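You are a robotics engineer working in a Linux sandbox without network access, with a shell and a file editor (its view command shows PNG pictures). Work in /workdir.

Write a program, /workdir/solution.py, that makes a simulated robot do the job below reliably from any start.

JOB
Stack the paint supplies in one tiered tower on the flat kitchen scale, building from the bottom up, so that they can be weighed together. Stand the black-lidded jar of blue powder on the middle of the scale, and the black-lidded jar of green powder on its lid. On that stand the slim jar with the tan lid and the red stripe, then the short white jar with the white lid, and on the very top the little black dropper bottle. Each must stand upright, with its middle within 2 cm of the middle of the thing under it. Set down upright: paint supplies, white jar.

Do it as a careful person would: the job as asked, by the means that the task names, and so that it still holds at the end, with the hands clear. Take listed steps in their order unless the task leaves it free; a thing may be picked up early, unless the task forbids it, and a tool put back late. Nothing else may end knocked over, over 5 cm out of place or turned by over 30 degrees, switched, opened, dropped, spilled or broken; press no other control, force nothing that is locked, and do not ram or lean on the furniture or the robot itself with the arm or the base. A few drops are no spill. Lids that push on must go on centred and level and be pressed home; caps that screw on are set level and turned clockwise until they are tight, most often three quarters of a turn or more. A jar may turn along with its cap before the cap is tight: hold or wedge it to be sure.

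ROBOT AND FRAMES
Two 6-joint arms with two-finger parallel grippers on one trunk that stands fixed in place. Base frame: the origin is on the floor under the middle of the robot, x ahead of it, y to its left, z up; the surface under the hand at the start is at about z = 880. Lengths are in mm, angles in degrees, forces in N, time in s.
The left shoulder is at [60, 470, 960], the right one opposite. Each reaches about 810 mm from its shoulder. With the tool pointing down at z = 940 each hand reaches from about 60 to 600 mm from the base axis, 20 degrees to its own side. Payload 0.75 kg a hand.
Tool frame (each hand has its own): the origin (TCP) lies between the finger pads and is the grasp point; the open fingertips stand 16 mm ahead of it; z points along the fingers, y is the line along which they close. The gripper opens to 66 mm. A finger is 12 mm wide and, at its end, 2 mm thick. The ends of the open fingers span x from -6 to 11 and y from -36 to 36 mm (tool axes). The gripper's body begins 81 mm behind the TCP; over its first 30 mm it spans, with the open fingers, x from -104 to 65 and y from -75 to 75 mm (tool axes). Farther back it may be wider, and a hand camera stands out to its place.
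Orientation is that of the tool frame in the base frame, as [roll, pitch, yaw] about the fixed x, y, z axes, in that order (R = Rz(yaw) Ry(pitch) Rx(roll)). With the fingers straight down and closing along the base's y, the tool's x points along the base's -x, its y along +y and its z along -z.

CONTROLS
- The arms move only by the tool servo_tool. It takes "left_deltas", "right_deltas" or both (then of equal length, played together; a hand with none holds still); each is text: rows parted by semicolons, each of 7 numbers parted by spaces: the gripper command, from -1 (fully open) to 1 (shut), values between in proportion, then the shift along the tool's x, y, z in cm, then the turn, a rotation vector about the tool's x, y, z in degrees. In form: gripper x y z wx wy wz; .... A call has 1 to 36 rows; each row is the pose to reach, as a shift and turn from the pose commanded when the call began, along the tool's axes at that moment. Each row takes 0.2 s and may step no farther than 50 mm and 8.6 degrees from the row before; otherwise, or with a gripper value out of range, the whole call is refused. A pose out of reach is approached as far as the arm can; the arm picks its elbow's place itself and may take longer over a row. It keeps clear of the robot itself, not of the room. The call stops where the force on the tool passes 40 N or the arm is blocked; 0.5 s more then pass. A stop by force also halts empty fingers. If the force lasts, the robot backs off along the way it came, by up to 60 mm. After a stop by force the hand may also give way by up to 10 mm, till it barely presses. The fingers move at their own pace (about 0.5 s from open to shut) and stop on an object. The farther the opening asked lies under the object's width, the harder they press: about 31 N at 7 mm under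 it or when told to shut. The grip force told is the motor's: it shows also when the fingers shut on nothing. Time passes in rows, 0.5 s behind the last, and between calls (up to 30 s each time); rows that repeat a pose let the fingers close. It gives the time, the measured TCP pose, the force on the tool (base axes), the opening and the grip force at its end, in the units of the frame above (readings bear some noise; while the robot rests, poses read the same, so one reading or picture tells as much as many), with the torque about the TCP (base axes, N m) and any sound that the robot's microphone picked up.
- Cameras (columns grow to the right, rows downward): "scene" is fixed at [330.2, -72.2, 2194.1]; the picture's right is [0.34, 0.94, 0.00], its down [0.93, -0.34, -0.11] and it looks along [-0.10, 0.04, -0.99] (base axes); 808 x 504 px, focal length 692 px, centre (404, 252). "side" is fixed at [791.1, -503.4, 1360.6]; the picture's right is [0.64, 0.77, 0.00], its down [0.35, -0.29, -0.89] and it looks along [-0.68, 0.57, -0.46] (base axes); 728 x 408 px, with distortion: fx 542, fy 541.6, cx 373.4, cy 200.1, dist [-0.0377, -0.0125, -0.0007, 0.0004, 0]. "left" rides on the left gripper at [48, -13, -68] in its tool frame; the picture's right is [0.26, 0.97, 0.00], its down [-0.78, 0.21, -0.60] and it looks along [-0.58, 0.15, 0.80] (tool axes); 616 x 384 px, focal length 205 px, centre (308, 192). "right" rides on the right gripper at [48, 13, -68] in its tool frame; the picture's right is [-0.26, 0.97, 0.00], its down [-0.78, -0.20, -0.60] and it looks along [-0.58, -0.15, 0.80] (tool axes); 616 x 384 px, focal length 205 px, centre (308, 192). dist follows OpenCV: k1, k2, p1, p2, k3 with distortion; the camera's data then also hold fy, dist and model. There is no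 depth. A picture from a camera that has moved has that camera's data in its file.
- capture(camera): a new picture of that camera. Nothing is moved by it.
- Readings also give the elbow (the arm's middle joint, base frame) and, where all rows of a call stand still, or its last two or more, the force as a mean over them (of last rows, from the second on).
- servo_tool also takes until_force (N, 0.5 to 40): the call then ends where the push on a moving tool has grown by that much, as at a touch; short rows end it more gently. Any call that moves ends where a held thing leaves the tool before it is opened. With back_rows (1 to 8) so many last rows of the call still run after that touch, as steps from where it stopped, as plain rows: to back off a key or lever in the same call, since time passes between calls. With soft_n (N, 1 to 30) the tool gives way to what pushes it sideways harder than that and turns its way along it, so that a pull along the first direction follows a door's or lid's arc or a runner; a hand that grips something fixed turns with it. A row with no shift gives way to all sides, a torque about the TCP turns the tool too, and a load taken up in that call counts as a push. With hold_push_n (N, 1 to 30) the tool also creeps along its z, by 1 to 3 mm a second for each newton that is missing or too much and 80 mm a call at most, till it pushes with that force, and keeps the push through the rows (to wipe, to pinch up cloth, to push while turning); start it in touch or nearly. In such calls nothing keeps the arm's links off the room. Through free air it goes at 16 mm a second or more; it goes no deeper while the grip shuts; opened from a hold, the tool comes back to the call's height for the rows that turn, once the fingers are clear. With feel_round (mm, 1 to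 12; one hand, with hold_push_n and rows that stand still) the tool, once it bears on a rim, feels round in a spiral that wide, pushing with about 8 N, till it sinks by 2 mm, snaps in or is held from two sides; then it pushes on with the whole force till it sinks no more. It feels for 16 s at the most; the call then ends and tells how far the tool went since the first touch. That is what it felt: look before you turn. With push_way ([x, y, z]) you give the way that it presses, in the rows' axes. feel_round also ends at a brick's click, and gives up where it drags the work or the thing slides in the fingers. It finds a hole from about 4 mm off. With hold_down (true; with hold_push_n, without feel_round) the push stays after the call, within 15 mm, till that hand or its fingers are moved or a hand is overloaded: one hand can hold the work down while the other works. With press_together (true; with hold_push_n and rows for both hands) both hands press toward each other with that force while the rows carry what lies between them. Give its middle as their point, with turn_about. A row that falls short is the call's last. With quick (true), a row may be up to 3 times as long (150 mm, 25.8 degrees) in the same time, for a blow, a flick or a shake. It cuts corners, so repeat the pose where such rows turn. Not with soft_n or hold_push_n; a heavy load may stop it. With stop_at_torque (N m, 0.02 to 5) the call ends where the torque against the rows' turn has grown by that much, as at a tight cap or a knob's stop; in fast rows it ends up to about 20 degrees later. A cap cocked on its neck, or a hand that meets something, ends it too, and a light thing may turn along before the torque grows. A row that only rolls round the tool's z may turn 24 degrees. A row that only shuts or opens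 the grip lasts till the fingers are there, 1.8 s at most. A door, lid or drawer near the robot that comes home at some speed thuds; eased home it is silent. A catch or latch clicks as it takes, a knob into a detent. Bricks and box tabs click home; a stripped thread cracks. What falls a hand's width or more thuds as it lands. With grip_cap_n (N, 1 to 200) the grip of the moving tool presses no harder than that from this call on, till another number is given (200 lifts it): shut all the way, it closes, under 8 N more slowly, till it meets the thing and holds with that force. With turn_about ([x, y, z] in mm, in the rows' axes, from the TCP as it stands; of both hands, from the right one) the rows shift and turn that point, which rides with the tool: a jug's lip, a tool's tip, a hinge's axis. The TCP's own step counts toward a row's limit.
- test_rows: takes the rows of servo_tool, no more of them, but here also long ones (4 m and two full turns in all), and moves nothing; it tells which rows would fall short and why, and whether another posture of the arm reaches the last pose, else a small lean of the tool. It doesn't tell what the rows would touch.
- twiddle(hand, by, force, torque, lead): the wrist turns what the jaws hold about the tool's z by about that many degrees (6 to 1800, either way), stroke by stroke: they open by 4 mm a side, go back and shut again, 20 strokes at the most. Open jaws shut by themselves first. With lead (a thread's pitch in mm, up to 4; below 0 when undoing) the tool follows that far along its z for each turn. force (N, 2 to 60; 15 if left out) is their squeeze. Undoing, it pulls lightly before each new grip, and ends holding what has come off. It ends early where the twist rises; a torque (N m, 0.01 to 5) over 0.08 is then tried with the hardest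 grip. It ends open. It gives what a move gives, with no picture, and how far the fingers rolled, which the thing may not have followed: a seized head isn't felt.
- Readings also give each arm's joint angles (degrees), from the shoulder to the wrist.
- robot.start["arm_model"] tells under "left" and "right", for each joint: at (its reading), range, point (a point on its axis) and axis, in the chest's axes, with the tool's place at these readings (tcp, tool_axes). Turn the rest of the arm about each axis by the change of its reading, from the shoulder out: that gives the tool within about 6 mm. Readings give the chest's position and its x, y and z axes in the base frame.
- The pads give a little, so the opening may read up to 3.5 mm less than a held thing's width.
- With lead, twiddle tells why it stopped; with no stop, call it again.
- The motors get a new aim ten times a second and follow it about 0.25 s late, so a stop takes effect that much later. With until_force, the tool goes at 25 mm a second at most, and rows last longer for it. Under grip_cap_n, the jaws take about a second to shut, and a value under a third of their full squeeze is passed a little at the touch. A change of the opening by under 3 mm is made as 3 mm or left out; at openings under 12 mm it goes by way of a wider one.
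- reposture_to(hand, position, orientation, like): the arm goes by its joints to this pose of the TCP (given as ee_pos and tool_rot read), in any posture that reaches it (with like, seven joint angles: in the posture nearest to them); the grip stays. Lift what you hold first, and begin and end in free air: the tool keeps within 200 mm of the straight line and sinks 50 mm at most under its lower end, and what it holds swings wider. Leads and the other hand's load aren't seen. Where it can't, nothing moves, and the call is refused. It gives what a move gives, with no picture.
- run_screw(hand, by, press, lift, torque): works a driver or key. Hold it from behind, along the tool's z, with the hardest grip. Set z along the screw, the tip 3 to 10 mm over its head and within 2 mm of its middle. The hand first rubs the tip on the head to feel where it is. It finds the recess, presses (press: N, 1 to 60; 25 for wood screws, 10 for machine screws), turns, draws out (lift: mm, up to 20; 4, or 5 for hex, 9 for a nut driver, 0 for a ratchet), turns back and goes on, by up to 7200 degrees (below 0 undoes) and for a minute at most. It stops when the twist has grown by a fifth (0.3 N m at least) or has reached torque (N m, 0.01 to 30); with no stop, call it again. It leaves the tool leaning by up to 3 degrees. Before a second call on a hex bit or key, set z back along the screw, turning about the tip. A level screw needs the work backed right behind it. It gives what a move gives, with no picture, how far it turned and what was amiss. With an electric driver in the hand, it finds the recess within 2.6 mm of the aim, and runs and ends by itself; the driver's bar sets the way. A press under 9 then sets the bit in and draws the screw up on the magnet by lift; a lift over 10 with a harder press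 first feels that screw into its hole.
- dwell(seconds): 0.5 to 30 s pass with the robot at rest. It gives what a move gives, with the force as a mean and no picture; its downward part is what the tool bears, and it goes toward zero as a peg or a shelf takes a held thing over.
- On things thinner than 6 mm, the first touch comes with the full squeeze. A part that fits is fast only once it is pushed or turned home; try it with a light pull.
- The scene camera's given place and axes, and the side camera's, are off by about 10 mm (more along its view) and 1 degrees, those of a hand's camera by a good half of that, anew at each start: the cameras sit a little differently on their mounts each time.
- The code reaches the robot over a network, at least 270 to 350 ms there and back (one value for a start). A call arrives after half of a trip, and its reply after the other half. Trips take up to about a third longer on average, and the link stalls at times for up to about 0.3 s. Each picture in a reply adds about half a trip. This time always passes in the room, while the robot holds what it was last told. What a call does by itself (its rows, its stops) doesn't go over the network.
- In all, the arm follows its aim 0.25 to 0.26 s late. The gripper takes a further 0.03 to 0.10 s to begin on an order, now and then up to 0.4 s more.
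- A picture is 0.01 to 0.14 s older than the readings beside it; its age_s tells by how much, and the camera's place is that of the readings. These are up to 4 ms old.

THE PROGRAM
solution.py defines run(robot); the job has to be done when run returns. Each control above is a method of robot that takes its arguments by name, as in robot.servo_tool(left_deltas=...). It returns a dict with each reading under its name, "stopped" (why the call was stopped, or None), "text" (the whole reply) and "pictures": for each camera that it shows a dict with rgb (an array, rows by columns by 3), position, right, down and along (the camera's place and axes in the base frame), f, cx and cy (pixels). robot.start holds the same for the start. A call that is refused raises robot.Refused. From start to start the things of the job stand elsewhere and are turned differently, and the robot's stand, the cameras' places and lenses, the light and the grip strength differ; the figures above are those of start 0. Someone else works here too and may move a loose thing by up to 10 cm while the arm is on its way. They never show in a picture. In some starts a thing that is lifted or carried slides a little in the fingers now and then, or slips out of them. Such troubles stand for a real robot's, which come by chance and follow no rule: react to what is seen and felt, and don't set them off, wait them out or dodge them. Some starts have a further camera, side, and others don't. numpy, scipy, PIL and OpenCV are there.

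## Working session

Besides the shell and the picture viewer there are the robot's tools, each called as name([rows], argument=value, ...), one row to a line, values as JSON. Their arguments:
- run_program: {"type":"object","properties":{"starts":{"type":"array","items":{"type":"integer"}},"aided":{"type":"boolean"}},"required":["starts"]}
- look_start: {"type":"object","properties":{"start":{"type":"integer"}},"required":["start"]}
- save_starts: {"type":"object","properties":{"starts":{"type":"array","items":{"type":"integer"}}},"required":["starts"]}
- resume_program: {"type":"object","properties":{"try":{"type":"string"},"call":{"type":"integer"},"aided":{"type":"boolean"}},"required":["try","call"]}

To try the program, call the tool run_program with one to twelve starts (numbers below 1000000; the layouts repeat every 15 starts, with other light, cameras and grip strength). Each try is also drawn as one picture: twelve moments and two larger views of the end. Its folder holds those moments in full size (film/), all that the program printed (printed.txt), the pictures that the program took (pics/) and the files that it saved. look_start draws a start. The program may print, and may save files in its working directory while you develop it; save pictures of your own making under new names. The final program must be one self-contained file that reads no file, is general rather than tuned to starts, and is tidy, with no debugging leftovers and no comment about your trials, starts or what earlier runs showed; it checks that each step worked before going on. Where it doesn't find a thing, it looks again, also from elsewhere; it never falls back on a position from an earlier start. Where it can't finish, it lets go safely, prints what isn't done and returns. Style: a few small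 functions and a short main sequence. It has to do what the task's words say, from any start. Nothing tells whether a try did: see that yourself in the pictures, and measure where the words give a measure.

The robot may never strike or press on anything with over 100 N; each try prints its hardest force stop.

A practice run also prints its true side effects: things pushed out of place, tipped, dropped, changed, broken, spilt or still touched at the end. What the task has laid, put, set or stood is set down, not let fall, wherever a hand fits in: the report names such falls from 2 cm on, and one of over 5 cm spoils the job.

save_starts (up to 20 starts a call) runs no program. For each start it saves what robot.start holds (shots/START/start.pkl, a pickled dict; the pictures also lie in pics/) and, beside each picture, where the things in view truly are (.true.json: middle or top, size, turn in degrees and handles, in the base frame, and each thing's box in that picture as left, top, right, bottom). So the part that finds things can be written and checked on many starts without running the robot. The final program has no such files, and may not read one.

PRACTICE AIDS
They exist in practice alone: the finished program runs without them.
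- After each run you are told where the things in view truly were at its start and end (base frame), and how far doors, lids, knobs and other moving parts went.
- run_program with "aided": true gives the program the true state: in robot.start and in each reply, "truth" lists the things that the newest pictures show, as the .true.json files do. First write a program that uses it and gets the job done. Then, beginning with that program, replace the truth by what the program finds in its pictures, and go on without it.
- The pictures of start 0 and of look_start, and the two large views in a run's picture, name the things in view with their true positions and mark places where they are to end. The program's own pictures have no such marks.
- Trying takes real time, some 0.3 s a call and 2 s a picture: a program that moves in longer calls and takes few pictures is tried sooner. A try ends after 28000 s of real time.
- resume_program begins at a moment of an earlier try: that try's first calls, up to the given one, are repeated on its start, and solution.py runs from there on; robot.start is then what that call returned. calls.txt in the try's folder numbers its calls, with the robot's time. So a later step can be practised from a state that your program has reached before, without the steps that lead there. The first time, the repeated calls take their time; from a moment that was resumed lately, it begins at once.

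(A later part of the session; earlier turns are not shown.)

```bash
cd /workdir && sed -n 420,900p dev/main.py
```

```text
        model, chest = robot.start["arm_model"][side], np.array(robot.start["chest position"])
        self.zero, self.axes = np.radians(model["at"])[self.JOINTS], np.array(model["axis"])[self.JOINTS]
        self.pivots, self.limits = np.array(model["point"])[self.JOINTS] + chest, np.radians(model["range"])[self.JOINTS]
        self.home = rigid(Rotation.from_matrix(np.transpose(model["tool_axes"])).as_matrix(), model["tcp"] + chest)
        self.shoulder, self.limits[2, 0] = self.pivots[1], np.radians(18)  # The elbow is never quite straightened.
        # The unknowns are the tool's offset, each joint's offset, and how far three joints sag.
        self.slot = estimate.unknowns(np.r_[spread(0.5, 2), np.radians([0.7, 1, 1.2, 2.5, 2, 2.5, 0.7, 0.7, 0.7])])
        self.note(robot.start)
        self.aim, self.lead = self.joints, np.zeros(6)

    def forward(self, joints):
        """The tool's pose at these joint angles, and its step per radian of each."""
        pose, axes, pivots = np.eye(4), [], []
        turns = Rotation.from_rotvec(self.axes * (joints - self.zero)[:, None]).as_matrix()
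        for axis, pivot, turn in zip(self.axes, self.pivots, turns):
            axes.append(pose[:3, :3] @ axis)
            pivots.append(carry(pose, pivot))
            pose = pose @ rigid(turn, pivot - turn @ pivot)
        pose = pose @ self.home
        return pose, np.c_[axes, np.cross(axes, pose[:3, 3] - pivots)].T

    def inverse(self, target, start):
        """Joint angles for a pose; a nearly straight wrist is not rolled far for little gain."""
        joints, weight, damping = start, np.repeat([150, 1], 3), np.diag([1, 1, 1, 100, 1, 1])
        for _ in range(30):
            pose, slope = self.forward(joints)
            slope, miss = weight[:, None] * slope, weight * difference(target, pose)
            step = np.linalg.solve(slope.T @ slope + damping, slope.T @ miss + damping @ (start - joints))
            joints = joints + step / max(1, abs(step).max() / 0.3)
            if abs(step).max() < 1e-3:
                break
        return joints

    def note(self, reply):
        turn = Rotation.from_euler("xyz", reply[f"{self.side}_tool_rot"], degrees=True).as_matrix()
        self.joints = self.inverse(rigid(turn, reply[f"{self.side}_ee_pos"]),
                                   np.radians(reply[f"{self.side}_joint angles"])[self.JOINTS])
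        self.opening = reply[f"{self.side}_opening"]

    def errors(self):
        return self.estimate.values[self.slot]

    def bent(self, errors, joints):
        """The true angles of joints that read like this."""
        lever = self.forward(joints)[1][5] / 300
        return joints + errors[6:12] + lever * np.r_[0, errors[12:14], 0, errors[14], 0]

    def tool(self, errors, joints):
        return self.forward(self.bent(errors, joints))[0] @ nudged(np.eye(4), errors[:6])

    def angles(self):
        return self.bent(self.errors(), self.joints)

    def pose(self):
        """The tool's true pose."""
        return self.tool(self.errors(), self.joints)

    def bearing(self, point):
        return np.arctan2(point[1] - self.shoulder[1], point[0] - self.shoulder[0])

    def joints_for(self, target, start=None):
        """True joint angles for a pose: next to the given ones, or else with the wrist little rolled."""
        if start is None:
            facing = self.bearing(target[:3, 3]) * self.axes[0, 2]
            start = self.joints_for(target, np.r_[facing, np.radians([0, 100, 0, 60, 0])])
        return self.inverse(target @ inv(nudged(np.eye(4), self.errors()[:6])), start)

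    def slack(self, joints):
        """How far each joint is from its limits."""
        return np.minimum(joints - self.limits[:, 0], self.limits[:, 1] - joints)

    def twist(self, joints):
        """A cost for a rolled forearm; infinite near a joint's limit."""
        return 2 * joints[3] ** 2 if self.slack(joints).min() > 0.15 else np.inf

    def lead_for(self, joints, sense):
        """How far the aim must lie from joints that move in this sense; the shoulder's share grows with its load."""
        lever = -self.forward(joints)[1][5, 1]
        return self.FRICTION * sense + np.eye(6)[1] * np.radians(lever * (0.0014 * sense[1] - 0.0033))

    def drive(self, path):
        """Follow a path of joint changes."""
        senses = np.clip(np.diff(path, axis=0, prepend=0) / np.radians(0.04), -1, 1)
        leads = np.array([self.lead_for(self.joints + change, sense) for change, sense in zip(path, senses)])
        aims = self.aim + path + leads - self.lead
        origin = inv(self.forward(self.aim)[0])
        steps = [difference(origin @ self.forward(aim)[0], np.eye(4)) for aim in aims]
        rows = [np.r_[self.squeeze, step[3:] / 10, np.degrees(step[:3])] for step in steps]
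        text = ";".join(" ".join(f"{value:.4f}" for value in row) for row in rows)
        reply = self.robot.servo_tool(**{f"{self.side}_deltas": text})
        self.note(reply)
        self.aim, self.lead = aims[-1], leads[-1]
        if reply["stopped"] or "out of reach" in reply["text"]:
            self.aim, self.lead = self.joints, np.zeros(6)
            raise Setback(f"the {self.side} hand's move ended early: {reply['stopped'] or 'out of reach'}")

    def renew_offset(self):
        """In another posture the tool is off in another way."""
        self.slot = np.r_[self.estimate.unknowns(spread(0.5, 2)), self.slot[6:]]

    def swing(self, joints):
        """Go straight to these true joint angles, easing in and out."""
        change = joints - self.angles()
        self.renew_offset()
        count = min(int(np.degrees(abs(change).max()) / 3) + 6, 36)
        self.drive(np.outer(np.sin(np.arange(1, count + 1) / count * np.pi / 2) ** 2, change))

    def glide(self, target, pace=15):
        """Go in a straight line, by about pace mm a row, as far as the joints allow."""
        pose, path = self.pose(), [self.angles()]
        step = difference(target, pose)
        count = min(int(max(norm(step[3:]) / pace, np.degrees(norm(step[:3])) / 3)) + 1, 36)
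        for share in np.arange(1, count + 1) / count:
            joints = self.joints_for(nudged(pose, share * step), path[-1])
            if abs(joints - path[-1]).max() > 0.3 or (self.slack(joints) < np.minimum(self.slack(path[0]), 0.05)).any():
                break
            path.append(joints)
        if len(path) > 1:
            self.drive(np.array(path[1:]) - path[0])

    def reach(self, target, tolerance, pace=15):
        for _ in range(4):
            self.glide(target, pace)
            miss = difference(target, self.pose())
            if norm(miss[3:]) < tolerance and np.degrees(norm(miss[:3])) < 1.5 * tolerance:
                return
        if norm(miss[3:]) > tolerance + 4:
            raise Setback(f"the {self.side} hand did not get to its place")

    def grip(self, squeeze):
        self.squeeze = squeeze
        self.drive(np.zeros((3, 6)))

    def rest(self, turn=0):
        """A pose over the arm's own base, from which its camera overlooks the table."""
        return self.forward(np.r_[np.radians(48 + turn), self.DRAWN_IN])[0]

    def reset(self):
        """Go to rest by an absolute command, after which the aim is known exactly."""
        pose = self.rest()
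        self.renew_offset()
        self.note(self.robot.reposture_to(
            hand=self.side, position=pose[:3, 3].tolist(), like=[48, -58, 0, 128, 0, 74, 0],
            orientation=Rotation.from_matrix(pose[:3, :3]).as_euler("xyz", degrees=True).tolist()))
        self.aim = self.inverse(pose, self.joints)
        self.lead = self.aim - self.joints


class Hand(Arm):
    """An arm with its camera and what it holds."""

    def __init__(self, robot, side, estimate):
        super().__init__(robot, side, estimate)
        self.load = self.held = self.marks = None
        view = View(robot.start["pictures"][side])
        self.told_mount = inv(view.told) @ self.forward(self.joints)[0]
        self.mount = fit(view, view.free, lambda pose: finger_outline(view, self.opening, pose), self.told_mount,
                         np.diag(spread(0.35, 6) ** 2))[0]

    def capture(self, reply=None):
        view = View((reply or self.robot.capture(camera=self.side))["pictures"][self.side])
        joints = self.joints = self.inverse(view.told @ self.told_mount, self.joints)
        view.slot, view.range, view.place = self.slot, 650, lambda errors: self.tool(errors, joints) @ inv(self.mount)
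        cover_fingers(view, self.opening, self.mount)
        if self.load:
            self.check_hold(view)
            cover_thing(view, view.free, self.load.shape, self.mount @ self.held)
        return view

    def take(self, thing, pose, height):
        """Shut the fingers on a thing, which centres it at this height, and note how it looks between them."""
        self.grip(1)
        view = self.capture()
        self.load, self.held = thing, inv(self.pose()) @ pose
        self.held[1, 3] -= carry(self.held, UP * height)[1]
        self.marks = marks(view, thing.shape, self.mount @ self.held) if self.holds() else None
        self.check_hold(view)

    def holds(self):
        return self.load is not None and self.opening > self.load.shape.radius

    def check_hold(self, view):
        """Make sure that the load is still between the fingers, and follow it if it slides."""
        if not self.holds():
            raise Setback(f"the {self.load.name} is not in the hand")
        if self.marks:
            expected, slope = linearise(lambda v: self.mount @ nudged(np.eye(4), v) @ self.held, np.zeros(6))
            covariance = slope @ np.diag(spread([0.5, 4, 0.5], np.array([4, 0.3, 4])) ** 2) @ slope.T
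            pose, _, support = fit(view, view.free, self.marks, expected, covariance)
            if support < 0.2:
                self.marks = None
                raise Setback(f"the {self.load.name} has slid far in the hand")
            self.held = inv(self.mount) @ pose

    def foot(self):
        return (self.pose() @ self.held)[:3, 3]


# ---------------------------------------------------------------- planning

def block(x, y, z):
    """Points that fill a box."""
    return np.array(list(product(*(np.linspace(a, b, int(abs(b - a) / 14) + 2) for a, b in (x, y, z)))))


def gripper(side):
    """Points on the open gripper, its camera and the wrist, in the tool's axes."""
    finger = np.vstack([block((-3, 8), (33, 36), (4, 16)), block((-13, 13), (34, 46), (-16, -6)),
                        block((-22, 22), (38, 60), (-70, -30))])
    half = np.vstack([finger, block((-25, 25), (0, 75), (-111, -81)), block((-30, 30), (0, 35), (-230, -125)),
                      block((-104, -35), (0, 25), (-115, -70))])
    camera = block((30, 65), (-15, 40), (-111, -81)) * [1, -1 if side == "left" else 1, 1]
    return np.vstack([half, half * [1, -1, 1], camera])


GRIPPER = {side: gripper(side) for side in ("left", "right")}
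Plan = namedtuple("Plan", "cost hand thing grasp spot", defaults=(np.inf, None, None, None, None))


def grasps(hand, shape, pose):
    """Poses of the tool in a thing's axes, each with how far it is from the handiest one."""
    ahead = -UP if lying(pose) else (pose[:3, 3] - hand.shoulder) * [1, 1, 0]
    heading = np.arctan2(*(ahead @ pose[:3, :3])[1::-1])
    short = max(21 - shape.radius, 0) * lying(pose)
    for (rank, height), tilt, turn in product(enumerate(shape.grips), range(15, 65, 5), range(-60, 61, 10)):
        tool = rigid(Rotation.from_euler("y", 90 + tilt, degrees=True).as_matrix(), (-short, 0, height))
        cost = 1.5 * rank + abs(turn) / 20 + ((tilt - (25 if lying(pose) else 48)) / 20) ** 2
        yield cost, upright((0, 0, 0), heading + np.radians(turn)) @ tool


def hovering(tool, up):
    """The tool's pose above a grasp and a little back from it."""
    return shifted(tool, up * (UP - 0.55 * tool[:3, 2] * [1, 1, 0]))


def lifted(tool, level):
    """The tool's pose straight above a grasp, with a thing from this level clear of those on the table."""
    return shifted(tool, max(TABLE + 110 - level, 25) * UP)


def holding(hand, held, spot, back=0, up=0):
    """The tool's pose that stands a thing, held like this, on a spot or back from it and above it."""
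    tool = inv(held)
    facing = upright((-back, 0, up), np.arctan2(tool[0, 1], tool[1, 1]))
    return upright(spot, hand.bearing(spot)) @ facing @ tool


def beside(hand, held, spot, origin):
    """Where a held thing leaves the view of the spot free, on the side that it comes from."""
    turn = np.copysign(125 / norm(spot - hand.shoulder), hand.bearing(origin) - hand.bearing(spot))
    aside = carry(upright(hand.shoulder, turn), spot - hand.shoulder)
    return holding(hand, held, aside, 80, 35 + max(0, TABLE + 90 - spot[2]))


def between(poses):
    return [nudged(a, t * difference(b, a)) for a, b in zip(poses, poses[1:]) for t in (0, 0.3, 0.6)] + poses[-1:]


def posture(hand, pose):
    """How far the arm is stretched at this pose, and its wrist and elbow."""
    wrist = pose[:3, 3] - 200 * pose[:3, 2]
    stretch = norm(wrist - hand.shoulder)
    along = (wrist - hand.shoulder) / stretch
    across = UP - along * along[2]
    return stretch, wrist, (wrist + hand.shoulder) / 2 + across / norm(across) * np.sqrt(max(303 ** 2 - stretch ** 2 / 4, 0))


def crowding(world, hand, poses, thing=None, held=None):
    """A cost for coming near the table or any thing but this one, which may be held; infinite for touching."""
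    body = GRIPPER[hand.side]
    if thing and held is not None:
        body = np.vstack([body] + [carry(held, part.points[::5]) for part in thing.shape.parts])
    points = np.vstack([carry(pose, body) for pose in poses])
    forearm = np.vstack([np.linspace(*posture(hand, pose)[1:], 12) for pose in poses])
    gaps = [points[:, 2].min() - TABLE]
    for other in world.known():
        if other is not thing:
            inward = inv(world.pose(other))
            gaps.append(min(distance(other.shape, carry(inward, points)).min(),
                            distance(other.shape, carry(inward, forearm)).min() - 35))
    return sum(np.inf if gap < 3 else (12 / gap) ** 2 for gap in gaps)


def strain(hand, poses):
    """A cost for an arm that is nearly stretched out; infinite out of reach or too near the shoulder."""
    cost = 0
    for pose in poses:
        stretch, wrist, _ = posture(hand, pose)
        if not 130 < stretch < 592 or (wrist - hand.shoulder)[:2] @ (pose[:3, 3] - hand.shoulder)[:2] < 6000:
            return np.inf
        cost = max(cost, (max(stretch - 560, 0) / 15) ** 2)
    return cost


def route(world, hand, start, goal, thing=None, held=None):
    """The cost and the stops of the best way between joint angles: direct, or with the arm drawn in."""
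    def cost(stops):
        path = np.vstack([np.linspace(a, b, int(abs(b - a).max() / 0.04) + 2) for a, b in zip([start] + stops, stops)])
        return len(stops) - 1 + 3 * crowding(world, hand, [hand.forward(joints)[0] for joints in path], thing, held)

    first, second = (np.r_[joints[0], hand.DRAWN_IN] for joints in (start, goal))
    ways = [first, second, goal], [first, goal], [second, goal], [goal]
    return min(zip(map(cost, ways), ways), key=lambda way: way[0])


def delivery(world, hand, thing, held, spot, origin):
    """The cost of standing a thing, held like this, on the spot."""
    coming = [beside(hand, held, spot, origin), holding(hand, held, spot, up=22)]
    leaving = [holding(hand, held, spot), holding(hand, held, spot, 80, 25)]
    cost = strain(hand, coming + leaving)
    if cost < np.inf:
        cost += max(crowding(world, hand, between(coming), thing, held), crowding(world, hand, between(leaving), thing))
    return cost


def choose(world, hands, thing, pose, spot):
    """The hand and the grasp that get the thing from this pose to the spot with most room to spare."""
    best, foot, deliveries = Plan(), pose[:3, 3], {}
    options = [Plan(cost + norm(foot - hand.shoulder) / 80, hand, thing, grasp, spot)
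               for hand in hands for cost, grasp in grasps(hand, thing.shape, pose)]
    for plan in sorted(options, key=lambda option: option.cost):
        hand, taking = plan.hand, [hovering(pose @ plan.grasp, up) for up in (130, 50, 0)]
        cost = plan.cost + strain(hand, taking)
        if cost < best.cost:
            kind = hand, *plan.grasp[2, 2:].round(3)
            if kind not in deliveries:
                deliveries[kind] = delivery(world, hand, thing, inv(plan.grasp), spot, foot)
            cost += deliveries[kind]
        if cost < best.cost:
            cost += crowding(world, hand, between(taking), thing)
        if cost < best.cost:
            high, held = hand.joints_for(taking[0]), inv(plan.grasp)
            cost += max(hand.twist(high), hand.twist(hand.joints_for(taking[-1])))
        if cost < best.cost:
            cost += route(world, hand, hand.joints_for(hand.rest()), high)[0]
            cost += route(world, hand, hand.joints_for(lifted(taking[-1], foot[2])),
                          hand.joints_for(beside(hand, held, spot, foot)), thing, held)[0]
        if cost < best.cost:
            best = plan._replace(cost=cost)
    return best


def free_spots(world, near):
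    """Places with room round them, the nearest first, within the ground that the things first stood on."""
    spots = np.array([spot for spot in product(range(200, 651, 35), range(-595, 596, 35), [TABLE])
                      if cv2.pointPolygonTest(world.ground, spot[:2], True) > -15])
    for thing in world.known():
        pose = inv(world.pose(thing))
        spots = spots[distance(thing.shape, carry(pose, spots + 10 * UP)) > (45 if thing is world.scale else 70)]
    return sorted(spots, key=lambda spot: norm(spot - near))


def plan_move(world, hands, thing, goal):
    """A move that takes the thing to the goal, or else to a place from where a second move will."""
    pose = world.pose(thing)
    best = choose(world, hands, thing, pose, goal)
    for spot in free_spots(world, (150, 0, TABLE))[:16]:
        if best.cost > 24:
            first = choose(world, hands, thing, pose, spot)
            if first.cost < best.cost:
                cost = first.cost + choose(world, hands, thing, upright(spot), goal).cost
                best = first._replace(cost=cost) if cost < best.cost else best
    return best


def plan_clearing(world, hands, thing, goal):
    """A move that takes the loose supply nearest to the thing or its goal out of the way."""
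    def gap(point):
        return min(norm((point - place)[:2]) for place in (world.pose(thing)[:3, 3], goal))

    loose = [other for other in world.known() if other not in world.tower() + [thing] and not world.loaded(other)]
    for other in sorted(loose, key=lambda other: gap(world.top(other))):
        spots = [spot for spot in free_spots(world, world.top(other)) if gap(spot) > gap(world.top(other)) + 50]
        plan = min((choose(world, hands, other, world.pose(other), spot) for spot in spots[:6]),
                   key=lambda plan: plan.cost, default=Plan())
        if plan.hand and gap(world.top(other)) < 170:
            return plan
    raise Impasse(f"no hand can get the {thing.name} to its place")


# ---------------------------------------------------------------- finding things

def stances(shape, fallen):
    """Ways in which a shape may rest at the origin, 30 degrees apart where its turn shows."""
    turns = [upright((0, 0, 0), turn) for turn in np.arange(12) * np.pi / 6]
    if shape is SCALE:
        return [] if fallen else turns[:6]
    on_side = rigid(Rotation.from_euler("y", 90, degrees=True).as_matrix(), (-shape.height / 2, 0, shape.radius))
    return [turn @ on_side for turn in turns] if fallen else turns[:1]


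def scan(world, view, thing, fallen):
    """Poses worth trying: the few at which the thing's outline lies best on the view's edges, and the tower's top."""
    camera, free, shape, found = world.camera(view), world.unhidden(view, thing), thing.shape, []
    axes = np.kron(np.eye(2), camera[:3, :3])
    covariance = axes.T @ np.diag(spread([0, 0, 6], np.array([20, 20, 0])) ** 2) @ axes
    wide = 225 if shape is SCALE else 600  # Both hands have to reach the scale.
    for spot, stance in product(product(range(200, 651, 75), range(-wide, wide + 1, 75), [TABLE]), stances(shape, fallen)):
        pose = inv(camera) @ shifted(stance, spot)
        if view.shows(free, shape, pose):
            found.append(coarse_fit(view, free, lambda p: silhouette(view, shape, p), pose, covariance, 3000))
    poses = []
    for pose, _ in sorted(found, key=lambda match: -match[1]):
        if len(poses) < 5 and all(norm((camera @ pose - other)[:3, 3]) > 12 for other in poses):
            poses.append(camera @ pose)
    poses = [raised(world, camera, pose) for pose in poses]
    if world.scale.guess is not None and not fallen:
        poses.append(upright(world.top(world.tower()[-1])))
    return poses


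def raised(world, camera, pose):
    """A pose on the table, moved along the line of sight onto the scale if that is in its way."""
    ray = (camera - pose)[:3, 3]
    higher = shifted(pose, ray * SCALE.height / ray[2])
    if world.scale.guess is not None and distance(SCALE, carry(inv(world.pose(world.scale)), (*higher[:2, 3], TABLE))) <= 0:
        return higher
    return pose


def tint(world, view, thing):
    """How much more the thing's own colour shows within its outline than the opposite one."""
    outside = np.ones_like(view.free)
    cover_thing(view, outside, thing.shape, inv(world.camera(view)) @ world.pose(thing))
    pixels = view.smooth[world.unhidden(view, thing) > outside]
    return np.percentile(np.log((pixels + 10) / (np.median(view.rgb, (0, 1)) + 10)) @ thing.tint, [2, 98]).sum()


def adopt(world, views, source, thing, pose):
    """Take the thing to be where one view suggests, and return the evidence of all views for that."""
    world.put(thing, pose, 40)
    evidence = {source: world.sight(source, thing, search=0)}
    if evidence[source] <= 0:
        return -1
    evidence.update({view: world.sight(view, thing) for view in views if view is not source})
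    colours = [tint(world, view, thing) for view in views if evidence[view] > 0]
    return sum(evidence.values()) - (thing.tint.any() and np.mean(colours) < 0.05)


def find(world, views, thing):
    """Search the views for a thing, standing or fallen, and keep the place that they agree on best."""
    before, trials = dict(vars(world.estimate)), [(0.35, None, None)]
    for fallen, source in product((False, True), views[:3]):
        if max(trial[0] for trial in trials) > 0.55:
            break
        for pose in scan(world, source, thing, fallen):
            world.estimate.sightings = dict(before["sightings"])
            trials.append((adopt(world, views, source, thing, pose), source, pose))
            vars(world.estimate).update(before)
            thing.guess = None
    _, source, pose = max(trials, key=lambda trial: trial[0])
    if source:
        adopt(world, views, source, thing, pose)


def survey(world, overhead, hands, earlier):
    """Make sure of where every thing stands, looking from other angles as long as one is missing."""
    for turn in (-22, 20, -45, 0):
        views = [camera.capture() for camera in (overhead, *hands)] + earlier
        while gone := [thing for thing, evidence in world.look(views).items() if evidence < 0 and not world.loaded(thing)]:
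            for thing in gone:
                thing.guess = None
        for thing in world.things:
            if thing.guess is None:
                find(world, views, thing)
        if len(world.known()) == len(world.things):
            break
        earlier = views[1:]
        for hand in hands:
            travel(world, hand, hand.rest(turn))
    if world.ground is None and world.known():
        world.ground = cv2.convexHull(np.float32([world.pose(thing)[:2, 3] for thing in world.known()]))


# ---------------------------------------------------------------- the steps

def travel(world, hand, target):
    for joints in route(world, hand, hand.angles(), hand.joints_for(target), hand.load, hand.held)[1]:
        hand.swing(joints)
```

```bash
cd /workdir && sed -n 900,1400p dev/main.py; cat dev/tail.py; cat dev/build.sh; cat dev/ed.py
```

```text
def check(world, hand, thing):
    """Take a look from the hand and make sure that it does not speak against the thing's place."""
    if world.look([hand.capture()]).get(thing, 0) < -0.02:
        thing.guess = thing.guess if world.loaded(thing) else None
        raise Setback(f"the {thing.name} is not where it was")


def pick(world, plan):
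    """Close in on the thing, looking at it on the way, take it and lift it."""
    hand, thing = plan.hand, plan.thing
    travel(world, hand, hovering(world.pose(thing) @ plan.grasp, 130))
    for up, tolerance in ((75, 5), (40, 2.5), (18, 1.5), (0, 1.5)):
        check(world, hand, thing)
        hand.reach(hovering(world.pose(thing) @ plan.grasp, up), tolerance, pace=5 + up / 7)
    pose, thing.guess = world.pose(thing), None
    hand.take(thing, pose, plan.grasp[2, 3])
    hand.glide(lifted(hand.pose(), pose[2, 3]), pace=10)
    hand.capture()


def lower(hand, level):
    """Lower the load in small steps until it sinks no more."""
    stalls = 0
    for _ in range(10):
        height = hand.foot()[2]
        hand.glide(shifted(hand.pose(), -2.5 * UP), pace=1.3)
        stalls += height - hand.foot()[2] < 1
        if stalls and hand.foot()[2] < level + 1.5 * stalls:
            return
    raise Setback(f"the {hand.load.name} found nothing to stand on")


def deliver(world, hand, spot, under=None):
    """Stand the load on a spot, which may be the top of a thing that is then looked at on the way, and draw back."""
    travel(world, hand, beside(hand, hand.held, spot, hand.foot()))
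    for up, tolerance in ((22, 4), (6, 2)):
        check(world, hand, under)
        spot = world.top(under) if under else spot
        hand.reach(holding(hand, hand.held, spot, up=up), tolerance, pace=4 + up / 2)
    lower(hand, spot[2])
    hand.capture()
    thing, place = hand.load, hand.foot()
    hand.grip(-1)
    hand.load = None
    world.put(thing, upright((*place[:2], spot[2])), 3)
    hand.glide(holding(hand, hand.held, place, 80, 25), pace=8)
    world.look([hand.capture()])
    travel(world, hand, hand.rest())


def stack(world, hands, thing, under):
    """Make the next move towards standing the thing on the other."""
    for needed in (thing, under):
        if needed.guess is None:
            raise Impasse(f"the {needed.name} is nowhere to be seen")
    goal = world.top(under)
    plan = Plan() if world.loaded(thing) else plan_move(world, hands, thing, goal)
    plan = plan if plan.hand else plan_clearing(world, hands, thing, goal)
    pick(world, plan)
    deliver(world, plan.hand, plan.spot, under if plan.spot is goal else None)


def withdraw(world, hand):
    """Back away, stand any load on a free place, and go to rest with open fingers."""
    if not hand.holds():
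        hand.load = None
    if hand.pose()[2, 3] < hand.rest()[2, 3] - 40 or norm(hand.pose()[:3, 3] - hand.shoulder) > 400:
        hand.glide(shifted(hand.pose(), 20 * UP - 80 * hand.pose()[:3, 2]), pace=10)
    if hand.load:
        origin = hand.foot()
        deliver(world, hand, min(free_spots(world, origin), key=lambda spot: norm(spot - hand.shoulder) / 80
                                 + delivery(world, hand, hand.load, hand.held, spot, origin)))
    travel(world, hand, hand.rest())
    hand.grip(-1)
    hand.reset()


def recover(world, hands, robot):
    """Withdraw both hands, trying again if that too meets with a setback."""
    for hand in hands:
        for _ in range(3):
            try:
                withdraw(world, hand)
                break
            except (Setback, robot.Refused) as setback:
                print(setback)


def run(robot):
    world = World()
    overhead = Overhead(robot, world.estimate)
    hands = [Hand(robot, side, world.estimate) for side in ("left", "right")]
    earlier = [hand.capture(robot.start) for hand in hands]
    for hand in hands:
        hand.reset()
    patience = 12
    while patience > 0:
        try:
            survey(world, overhead, hands, earlier)
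            earlier, tower, patience = [], world.tower(), patience - 0.5
            if len(tower) == len(world.things):
                break
            stack(world, hands, world.supplies[len(tower) - 1], tower[-1])
        except (Setback, robot.Refused) as setback:
            print(setback)
            patience -= 5 if isinstance(setback, Impasse) else 1
            recover(world, hands, robot)
    missing = [thing.name for thing in world.supplies if thing not in world.tower()]
    print("Not stacked: " + ", ".join(missing) if missing else "The tower is complete.")


# ================================================================ development wrapper
import pickle as _pickle, sys as _sys, traceback as _tb
_LOG = []; _TRUTH = {}; _TXT = []
_NAMES = {"kitchen scale": "kitchen scale", "blue powder jar": "powder paint jar", "green powder jar": "powder paint jar",
          "slim jar": "pigment jar", "white jar": "glitter jar", "dropper bottle": "scent dropper"}
np.set_printoptions(precision=1, suppress=True, linewidth=200)


def _IDX():
    return _LOG[-1][2].get("_i", len(_LOG) - 1) if isinstance(_LOG[-1][2], dict) else len(_LOG) - 1


def _say(*a):
    _TXT.append(f"[{_IDX()}] " + " ".join(str(x) for x in a))


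class _Rec:
    def __init__(s, robot):
        s.robot, s.start, s.Refused = robot, robot.start, robot.Refused
        _LOG.append(("start", {}, dict(robot.start)))

    def __getattr__(s, name):
        def call(**kw):
            try:
                r = getattr(s.robot, name)(**kw)
            except s.Refused as e:
                _LOG.append((name, kw, str(e))); _say("REFUSED", name, e); raise
            r = dict(r)
            if r.get("pictures"):
                r["pictures"] = {k: dict(v, rgb=np.asarray(v["rgb"], np.uint8)) for k, v in r["pictures"].items()}
            _LOG.append((name, kw, r))
            if r.get("truth") and r.get("pictures"):
                _TRUTH["now"] = r["truth"]
            if r.get("stopped"):
                _say("stopped", r["stopped"][:70])
            return r
        return call


def _true(thing, near):
    c = [t for t in _TRUTH.get("now", []) if t["name"] == _NAMES[thing.name]]
    if not c:
        return None
    if near is None:
        t = max(c, key=lambda t: t["centre"][1] * (1 if "blue" in thing.name else -1) - 100 * (t["foot_top_z"][0] - 880))
    else:
        t = min(c, key=lambda t: norm(np.r_[t["centre"][:2], t["foot_top_z"][0]] - near))
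    return t


def _err(thing, p):
    t = _true(thing, p)
    return "" if t is None else f"err {p - np.r_[t['centre'][:2], t['foot_top_z'][0]]} tilt {t['tilt']}"


_fit, _sight, _add, _hold, _pick, _glide, _grip, _run, _find, _adopt = fit, World.sight, Estimate.add, Hand.check_hold, pick, Hand.glide, Hand.grip, run, find, adopt
_QUIET = []


def adopt(world, views, source, thing, pose):
    r = _adopt(world, views, source, thing, pose); _QUIET.append((round(float(r), 2), views.index(source), "L" * int(lying(pose)), pose[:3, 3].round().astype(int).tolist())); return r


def find(world, views, thing):
    _QUIET.append((-9,)); _find(world, views, thing); best = sorted(_QUIET[:-1] if thing.guess is not None else _QUIET, reverse=True)[:3]; n = len(_QUIET); _QUIET.clear()
    _say("FIND", thing.name, "NOT" if thing.guess is None else _err(thing, world.pose(thing)[:3, 3]), n, best)


_LAST = {}; _OUT = {}


def fit(view, *a):
    r = _fit(view, *a); _LAST.update(support=r[2], pose=r[0], expected=a[2])
    px = view.project(a[1](r[0])[0]); (_OUT.setdefault(view.index, []) if not _QUIET else []).append((px, sample(a[0], px) > .99, r[2])); return r


def _add2(self, *a):
    r = _add(self, *a); _LAST["misfit"] = r; return r


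def _sight2(self, view, thing, search=2):
    _LAST.clear(); r = _sight(self, view, thing, search)
    if _LAST and not _QUIET:
        _say(f"  sight {view.label} {thing.name[:7]} {'NEG' if r < 0 else 'ok'} s={_LAST['support']:.2f} chi={_LAST.get('misfit', -1):.1f} d={norm(_LAST['pose'][:3, 3]):.0f}",
             "miss", difference(_LAST['pose'], _LAST['expected'])[3:], _err(thing, self.pose(thing)[:3, 3]))
    return r


_view_init = View.__init__


def _view2(self, picture):
    _view_init(self, picture); self.label = _LOG[-1][1].get("camera", "start"); self.index = _IDX()


View.__init__ = _view2


def _hold2(self, view):
    _LAST.clear(); thing = self.load
    try:
        _hold(self, view)
    finally:
        p = self.pose() @ self.held
        _say(f"  hold {thing.name[:7]} open={self.opening} s={_LAST.get('support', -1):.2f} foot", p[:3, 3], "in", self.held[:3, 3], "lean", np.degrees(p[:2, 2]), _err(thing, p[:3, 3]))


def pick(world, p):
    g = p.grasp; T = world.pose(p.thing) @ g; t = world.tower()
    _say("PLAN", p.thing.name, p.hand.side, "cost %.1f height %.0f tilt %.0f" % (p.cost, g[2, 3], -np.degrees(np.arcsin(g[2, 2]))), "q", np.degrees(p.hand.joints_for(T)), "spot", p.spot, "" if p.spot[2] > 881 else "RELAY", "LYING" * int(lying(p.thing.guess)),
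         "offs", np.array([world.offset(a, b) for a, b in zip(t[1:], t)]))
    _pick(world, p)


def _glide2(self, target, *a, **k):
    before = difference(target, self.pose()); r = _glide(self, target, *a, **k); m = difference(target, self.pose())
    R = upright((0, 0, 0), np.arctan2(-target[0, 1], target[1, 1]))[:3, :3]
    _say("  glide", before[3:] @ R, "left", m[3:] @ R, np.degrees(m[:3]) @ R, "q", np.degrees(self.joints)[3:], "F", _LOG[-1][2][self.side + "_wrist_force"])
    return r


def _grip2(self, squeeze):
    _grip(self, squeeze); _say("  grip", squeeze, self.opening)


_swing = Hand.swing


def _swing2(self, target):
    _swing(self, target); m = difference(self.forward(target)[0], self.forward(self.angles())[0]); _say("  swing left", m[3:], np.degrees(m[:3]), "q", np.degrees(self.joints))


Hand.swing = _swing2
World.sight, Estimate.add, Hand.check_hold, Hand.glide, Hand.grip = _sight2, _add2, _hold2, _glide2, _grip2
_print = print


def print(*a):
    _say("PRINT", *a); _print(*a)


def run(robot, save=True):
    rec = _Rec(robot)
    try:
        _run(rec)
        rec.capture(camera="scene")
    except Exception:
        _say(_tb.format_exc()); _print(_tb.format_exc()[-600:])
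    if save:
        _pickle.dump(_LOG, open("log.pkl", "wb")); _pickle.dump(_OUT, open("out.pkl", "wb")); open("trace.txt", "w").write("\n".join(_TXT))
#!/bin/bash
cd /workdir
case $1 in
 final) cp dev/main.py solution.py;;
 aided) (cat dev/main.py; echo; echo "AIDED = True"; cat dev/tail.py) > solution.py;;
 *) (cat dev/main.py; echo; echo "AIDED = False"; cat dev/tail.py) > solution.py;;
esac
python -c "import solution; solution.run" && rm -rf __pycache__
"""tiny editing helpers for dev/main.py"""
P='/workdir/dev/main.py'
class Ed:
    def __init__(e,p=P): e.p=p; e.s=open(p).read()
    def rep(e,a,b):
        assert e.s.count(a)==1,(e.s.count(a),a); e.s=e.s.replace(a,b)
    def swap(e,a,b,new):
        i=e.s.index(a); j=e.s.index(b,i) if b else len(e.s); e.s=e.s[:i]+new+e.s[j:]
    def save(e): open(e.p,'w').write(e.s)
```

```bash
cd /workdir && ls runs | tail -20; for r in runs/015_*; do echo "== $r"; ls -la $r | head -12; tail -3 $r/printed.txt; tail -2 $r/calls.txt; done; free -m
```

```text
010_start14
011_start1
011_start2
012_start1
012_start14
012_start2
012_start3
012_start7
012_start9
013_start3
014_start14
014_start7
015_start20
015_start21
015_start22
015_start23
015_start24
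015_start25
015_start26
015_start27
== runs/015_start20
total 1516
drwxr-xr-x  4 agent agent    4096 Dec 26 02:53 .
drwxr-xr-x 44 agent agent    4096 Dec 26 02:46 ..
-rw-r--r--  1 agent agent    2307 Jan  1  1970 calls.txt
drwxr-xr-x  2 agent agent    4096 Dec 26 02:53 film
-rw-r--r--  1 agent agent 1474327 Jan  1  1970 film.png
drwxr-xr-x  2 agent agent    4096 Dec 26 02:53 pics
-rw-r--r--  1 agent agent       0 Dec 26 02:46 printed.txt
-rw-r--r--  1 agent agent   54551 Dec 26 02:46 solution.py
113 193.8 s servo_tool
114 194.4 s capture
== runs/015_start21
total 80
drwxr-xr-x  4 agent agent  4096 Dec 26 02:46 .
drwxr-xr-x 44 agent agent  4096 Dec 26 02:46 ..
drwxr-xr-x  2 agent agent 12288 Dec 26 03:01 .link
drwxr-xr-x  2 agent agent  4096 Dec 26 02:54 pics
-rw-r--r--  1 agent agent     0 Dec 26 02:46 printed.txt
-rw-r--r--  1 agent agent 54551 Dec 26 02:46 solution.py
== runs/015_start22
total 57124
drwxr-xr-x  4 agent agent     4096 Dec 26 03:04 .
drwxr-xr-x 44 agent agent     4096 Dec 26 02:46 ..
-rw-r--r--  1 agent agent     3748 Jan  1  1970 calls.txt
drwxr-xr-x  2 agent agent     4096 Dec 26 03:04 film
-rw-r--r--  1 agent agent  1661085 Jan  1  1970 film.png
-rw-r--r--  1 agent agent 56354825 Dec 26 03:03 log.pkl
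-rw-r--r--  1 agent agent   362680 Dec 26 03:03 out.pkl
drwxr-xr-x  2 agent agent     4096 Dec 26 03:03 pics
-rw-r--r--  1 agent agent       23 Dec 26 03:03 printed.txt
-rw-r--r--  1 agent agent    54551 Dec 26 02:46 solution.py
-rw-r--r--  1 agent agent    24734 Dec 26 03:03 trace.txt
The tower is complete.
178 347.6 s capture
179 348.8 s capture
== runs/015_start23
total 80
drwxr-xr-x  4 agent agent  4096 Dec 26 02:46 .
drwxr-xr-x 44 agent agent  4096 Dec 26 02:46 ..
drwxr-xr-x  2 agent agent 12288 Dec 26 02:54 .link
drwxr-xr-x  2 agent agent  4096 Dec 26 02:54 pics
-rw-r--r--  1 agent agent     0 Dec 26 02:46 printed.txt
-rw-r--r--  1 agent agent 54551 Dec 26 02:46 solution.py
== runs/015_start24
total 56820
drwxr-xr-x  4 agent agent     4096 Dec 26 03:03 .
drwxr-xr-x 44 agent agent     4096 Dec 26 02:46 ..
-rw-r--r--  1 agent agent     3495 Jan  1  1970 calls.txt
drwxr-xr-x  2 agent agent     4096 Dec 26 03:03 film
-rw-r--r--  1 agent agent  1376641 Jan  1  1970 film.png
-rw-r--r--  1 agent agent 56331889 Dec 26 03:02 log.pkl
-rw-r--r--  1 agent agent   364240 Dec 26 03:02 out.pkl
drwxr-xr-x  2 agent agent     4096 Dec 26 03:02 pics
-rw-r--r--  1 agent agent       23 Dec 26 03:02 printed.txt
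-rw-r--r--  1 agent agent    54551 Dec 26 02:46 solution.py
-rw-r--r--  1 agent agent    23492 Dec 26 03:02 trace.txt
The tower is complete.
167 309.6 s capture
168 311.0 s capture
== runs/015_start25
total 80
drwxr-xr-x  4 agent agent  4096 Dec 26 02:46 .
drwxr-xr-x 44 agent agent  4096 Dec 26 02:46 ..
drwxr-xr-x  2 agent agent 12288 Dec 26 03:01 .link
drwxr-xr-x  2 agent agent  4096 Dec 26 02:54 pics
-rw-r--r--  1 agent agent     0 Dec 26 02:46 printed.txt
-rw-r--r--  1 agent agent 54551 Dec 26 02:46 solution.py
== runs/015_start26
total 46560
drwxr-xr-x  4 agent agent     4096 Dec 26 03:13 .
drwxr-xr-x 44 agent agent     4096 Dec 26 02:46 ..
-rw-r--r--  1 agent agent     2890 Jan  1  1970 calls.txt
drwxr-xr-x  2 agent agent     4096 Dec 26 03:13 film
-rw-r--r--  1 agent agent  1380746 Jan  1  1970 film.png
-rw-r--r--  1 agent agent 45790395 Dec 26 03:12 log.pkl
-rw-r--r--  1 agent agent   386094 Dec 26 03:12 out.pkl
drwxr-xr-x  2 agent agent     4096 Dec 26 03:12 pics
-rw-r--r--  1 agent agent     1959 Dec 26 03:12 printed.txt
-rw-r--r--  1 agent agent    54551 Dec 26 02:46 solution.py
-rw-r--r--  1 agent agent    28163 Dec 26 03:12 trace.txt
the left hand's move ended early: stopped in row 3 (left hand): the force on the tool passed its limit at 40 N (the readings are from after the stop); the commanded pose is now the measured one
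the left hand's move ended early: stopped in row 3 (left hand): the force on the tool passed its limit at 40 N (the readings are from after the stop); the commanded pose is now the measured one
Not stacked: blue powder jar, green powder jar, slim jar, white jar, dropper bottle
138 496.9 s reposture_to
139 497.4 s capture
== runs/015_start27
total 49948
drwxr-xr-x  4 agent agent     4096 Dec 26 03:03 .
drwxr-xr-x 44 agent agent     4096 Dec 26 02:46 ..
-rw-r--r--  1 agent agent     3128 Jan  1  1970 calls.txt
drwxr-xr-x  2 agent agent     4096 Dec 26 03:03 film
-rw-r--r--  1 agent agent  1491131 Jan  1  1970 film.png
-rw-r--r--  1 agent agent 49211056 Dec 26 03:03 log.pkl
-rw-r--r--  1 agent agent   329441 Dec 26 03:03 out.pkl
drwxr-xr-x  2 agent agent     4096 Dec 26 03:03 pics
-rw-r--r--  1 agent agent      124 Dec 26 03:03 printed.txt
-rw-r--r--  1 agent agent    54551 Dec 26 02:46 solution.py
-rw-r--r--  1 agent agent    21010 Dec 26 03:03 trace.txt
no hand can get the dropper bottle to its place
no hand can get the dropper bottle to its place
Not stacked: dropper bottle
149 298.1 s reposture_to
150 298.7 s capture
               total        used        free      shared  buff/cache   available
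Mem:            3984         351        3524          13         330        3632
Swap:              0           0           0
tail: cannot open 'runs/015_start23/calls.txt' for reading: No such file or directory
tail: cannot open 'runs/015_start25/calls.txt' for reading: No such file or directory
```

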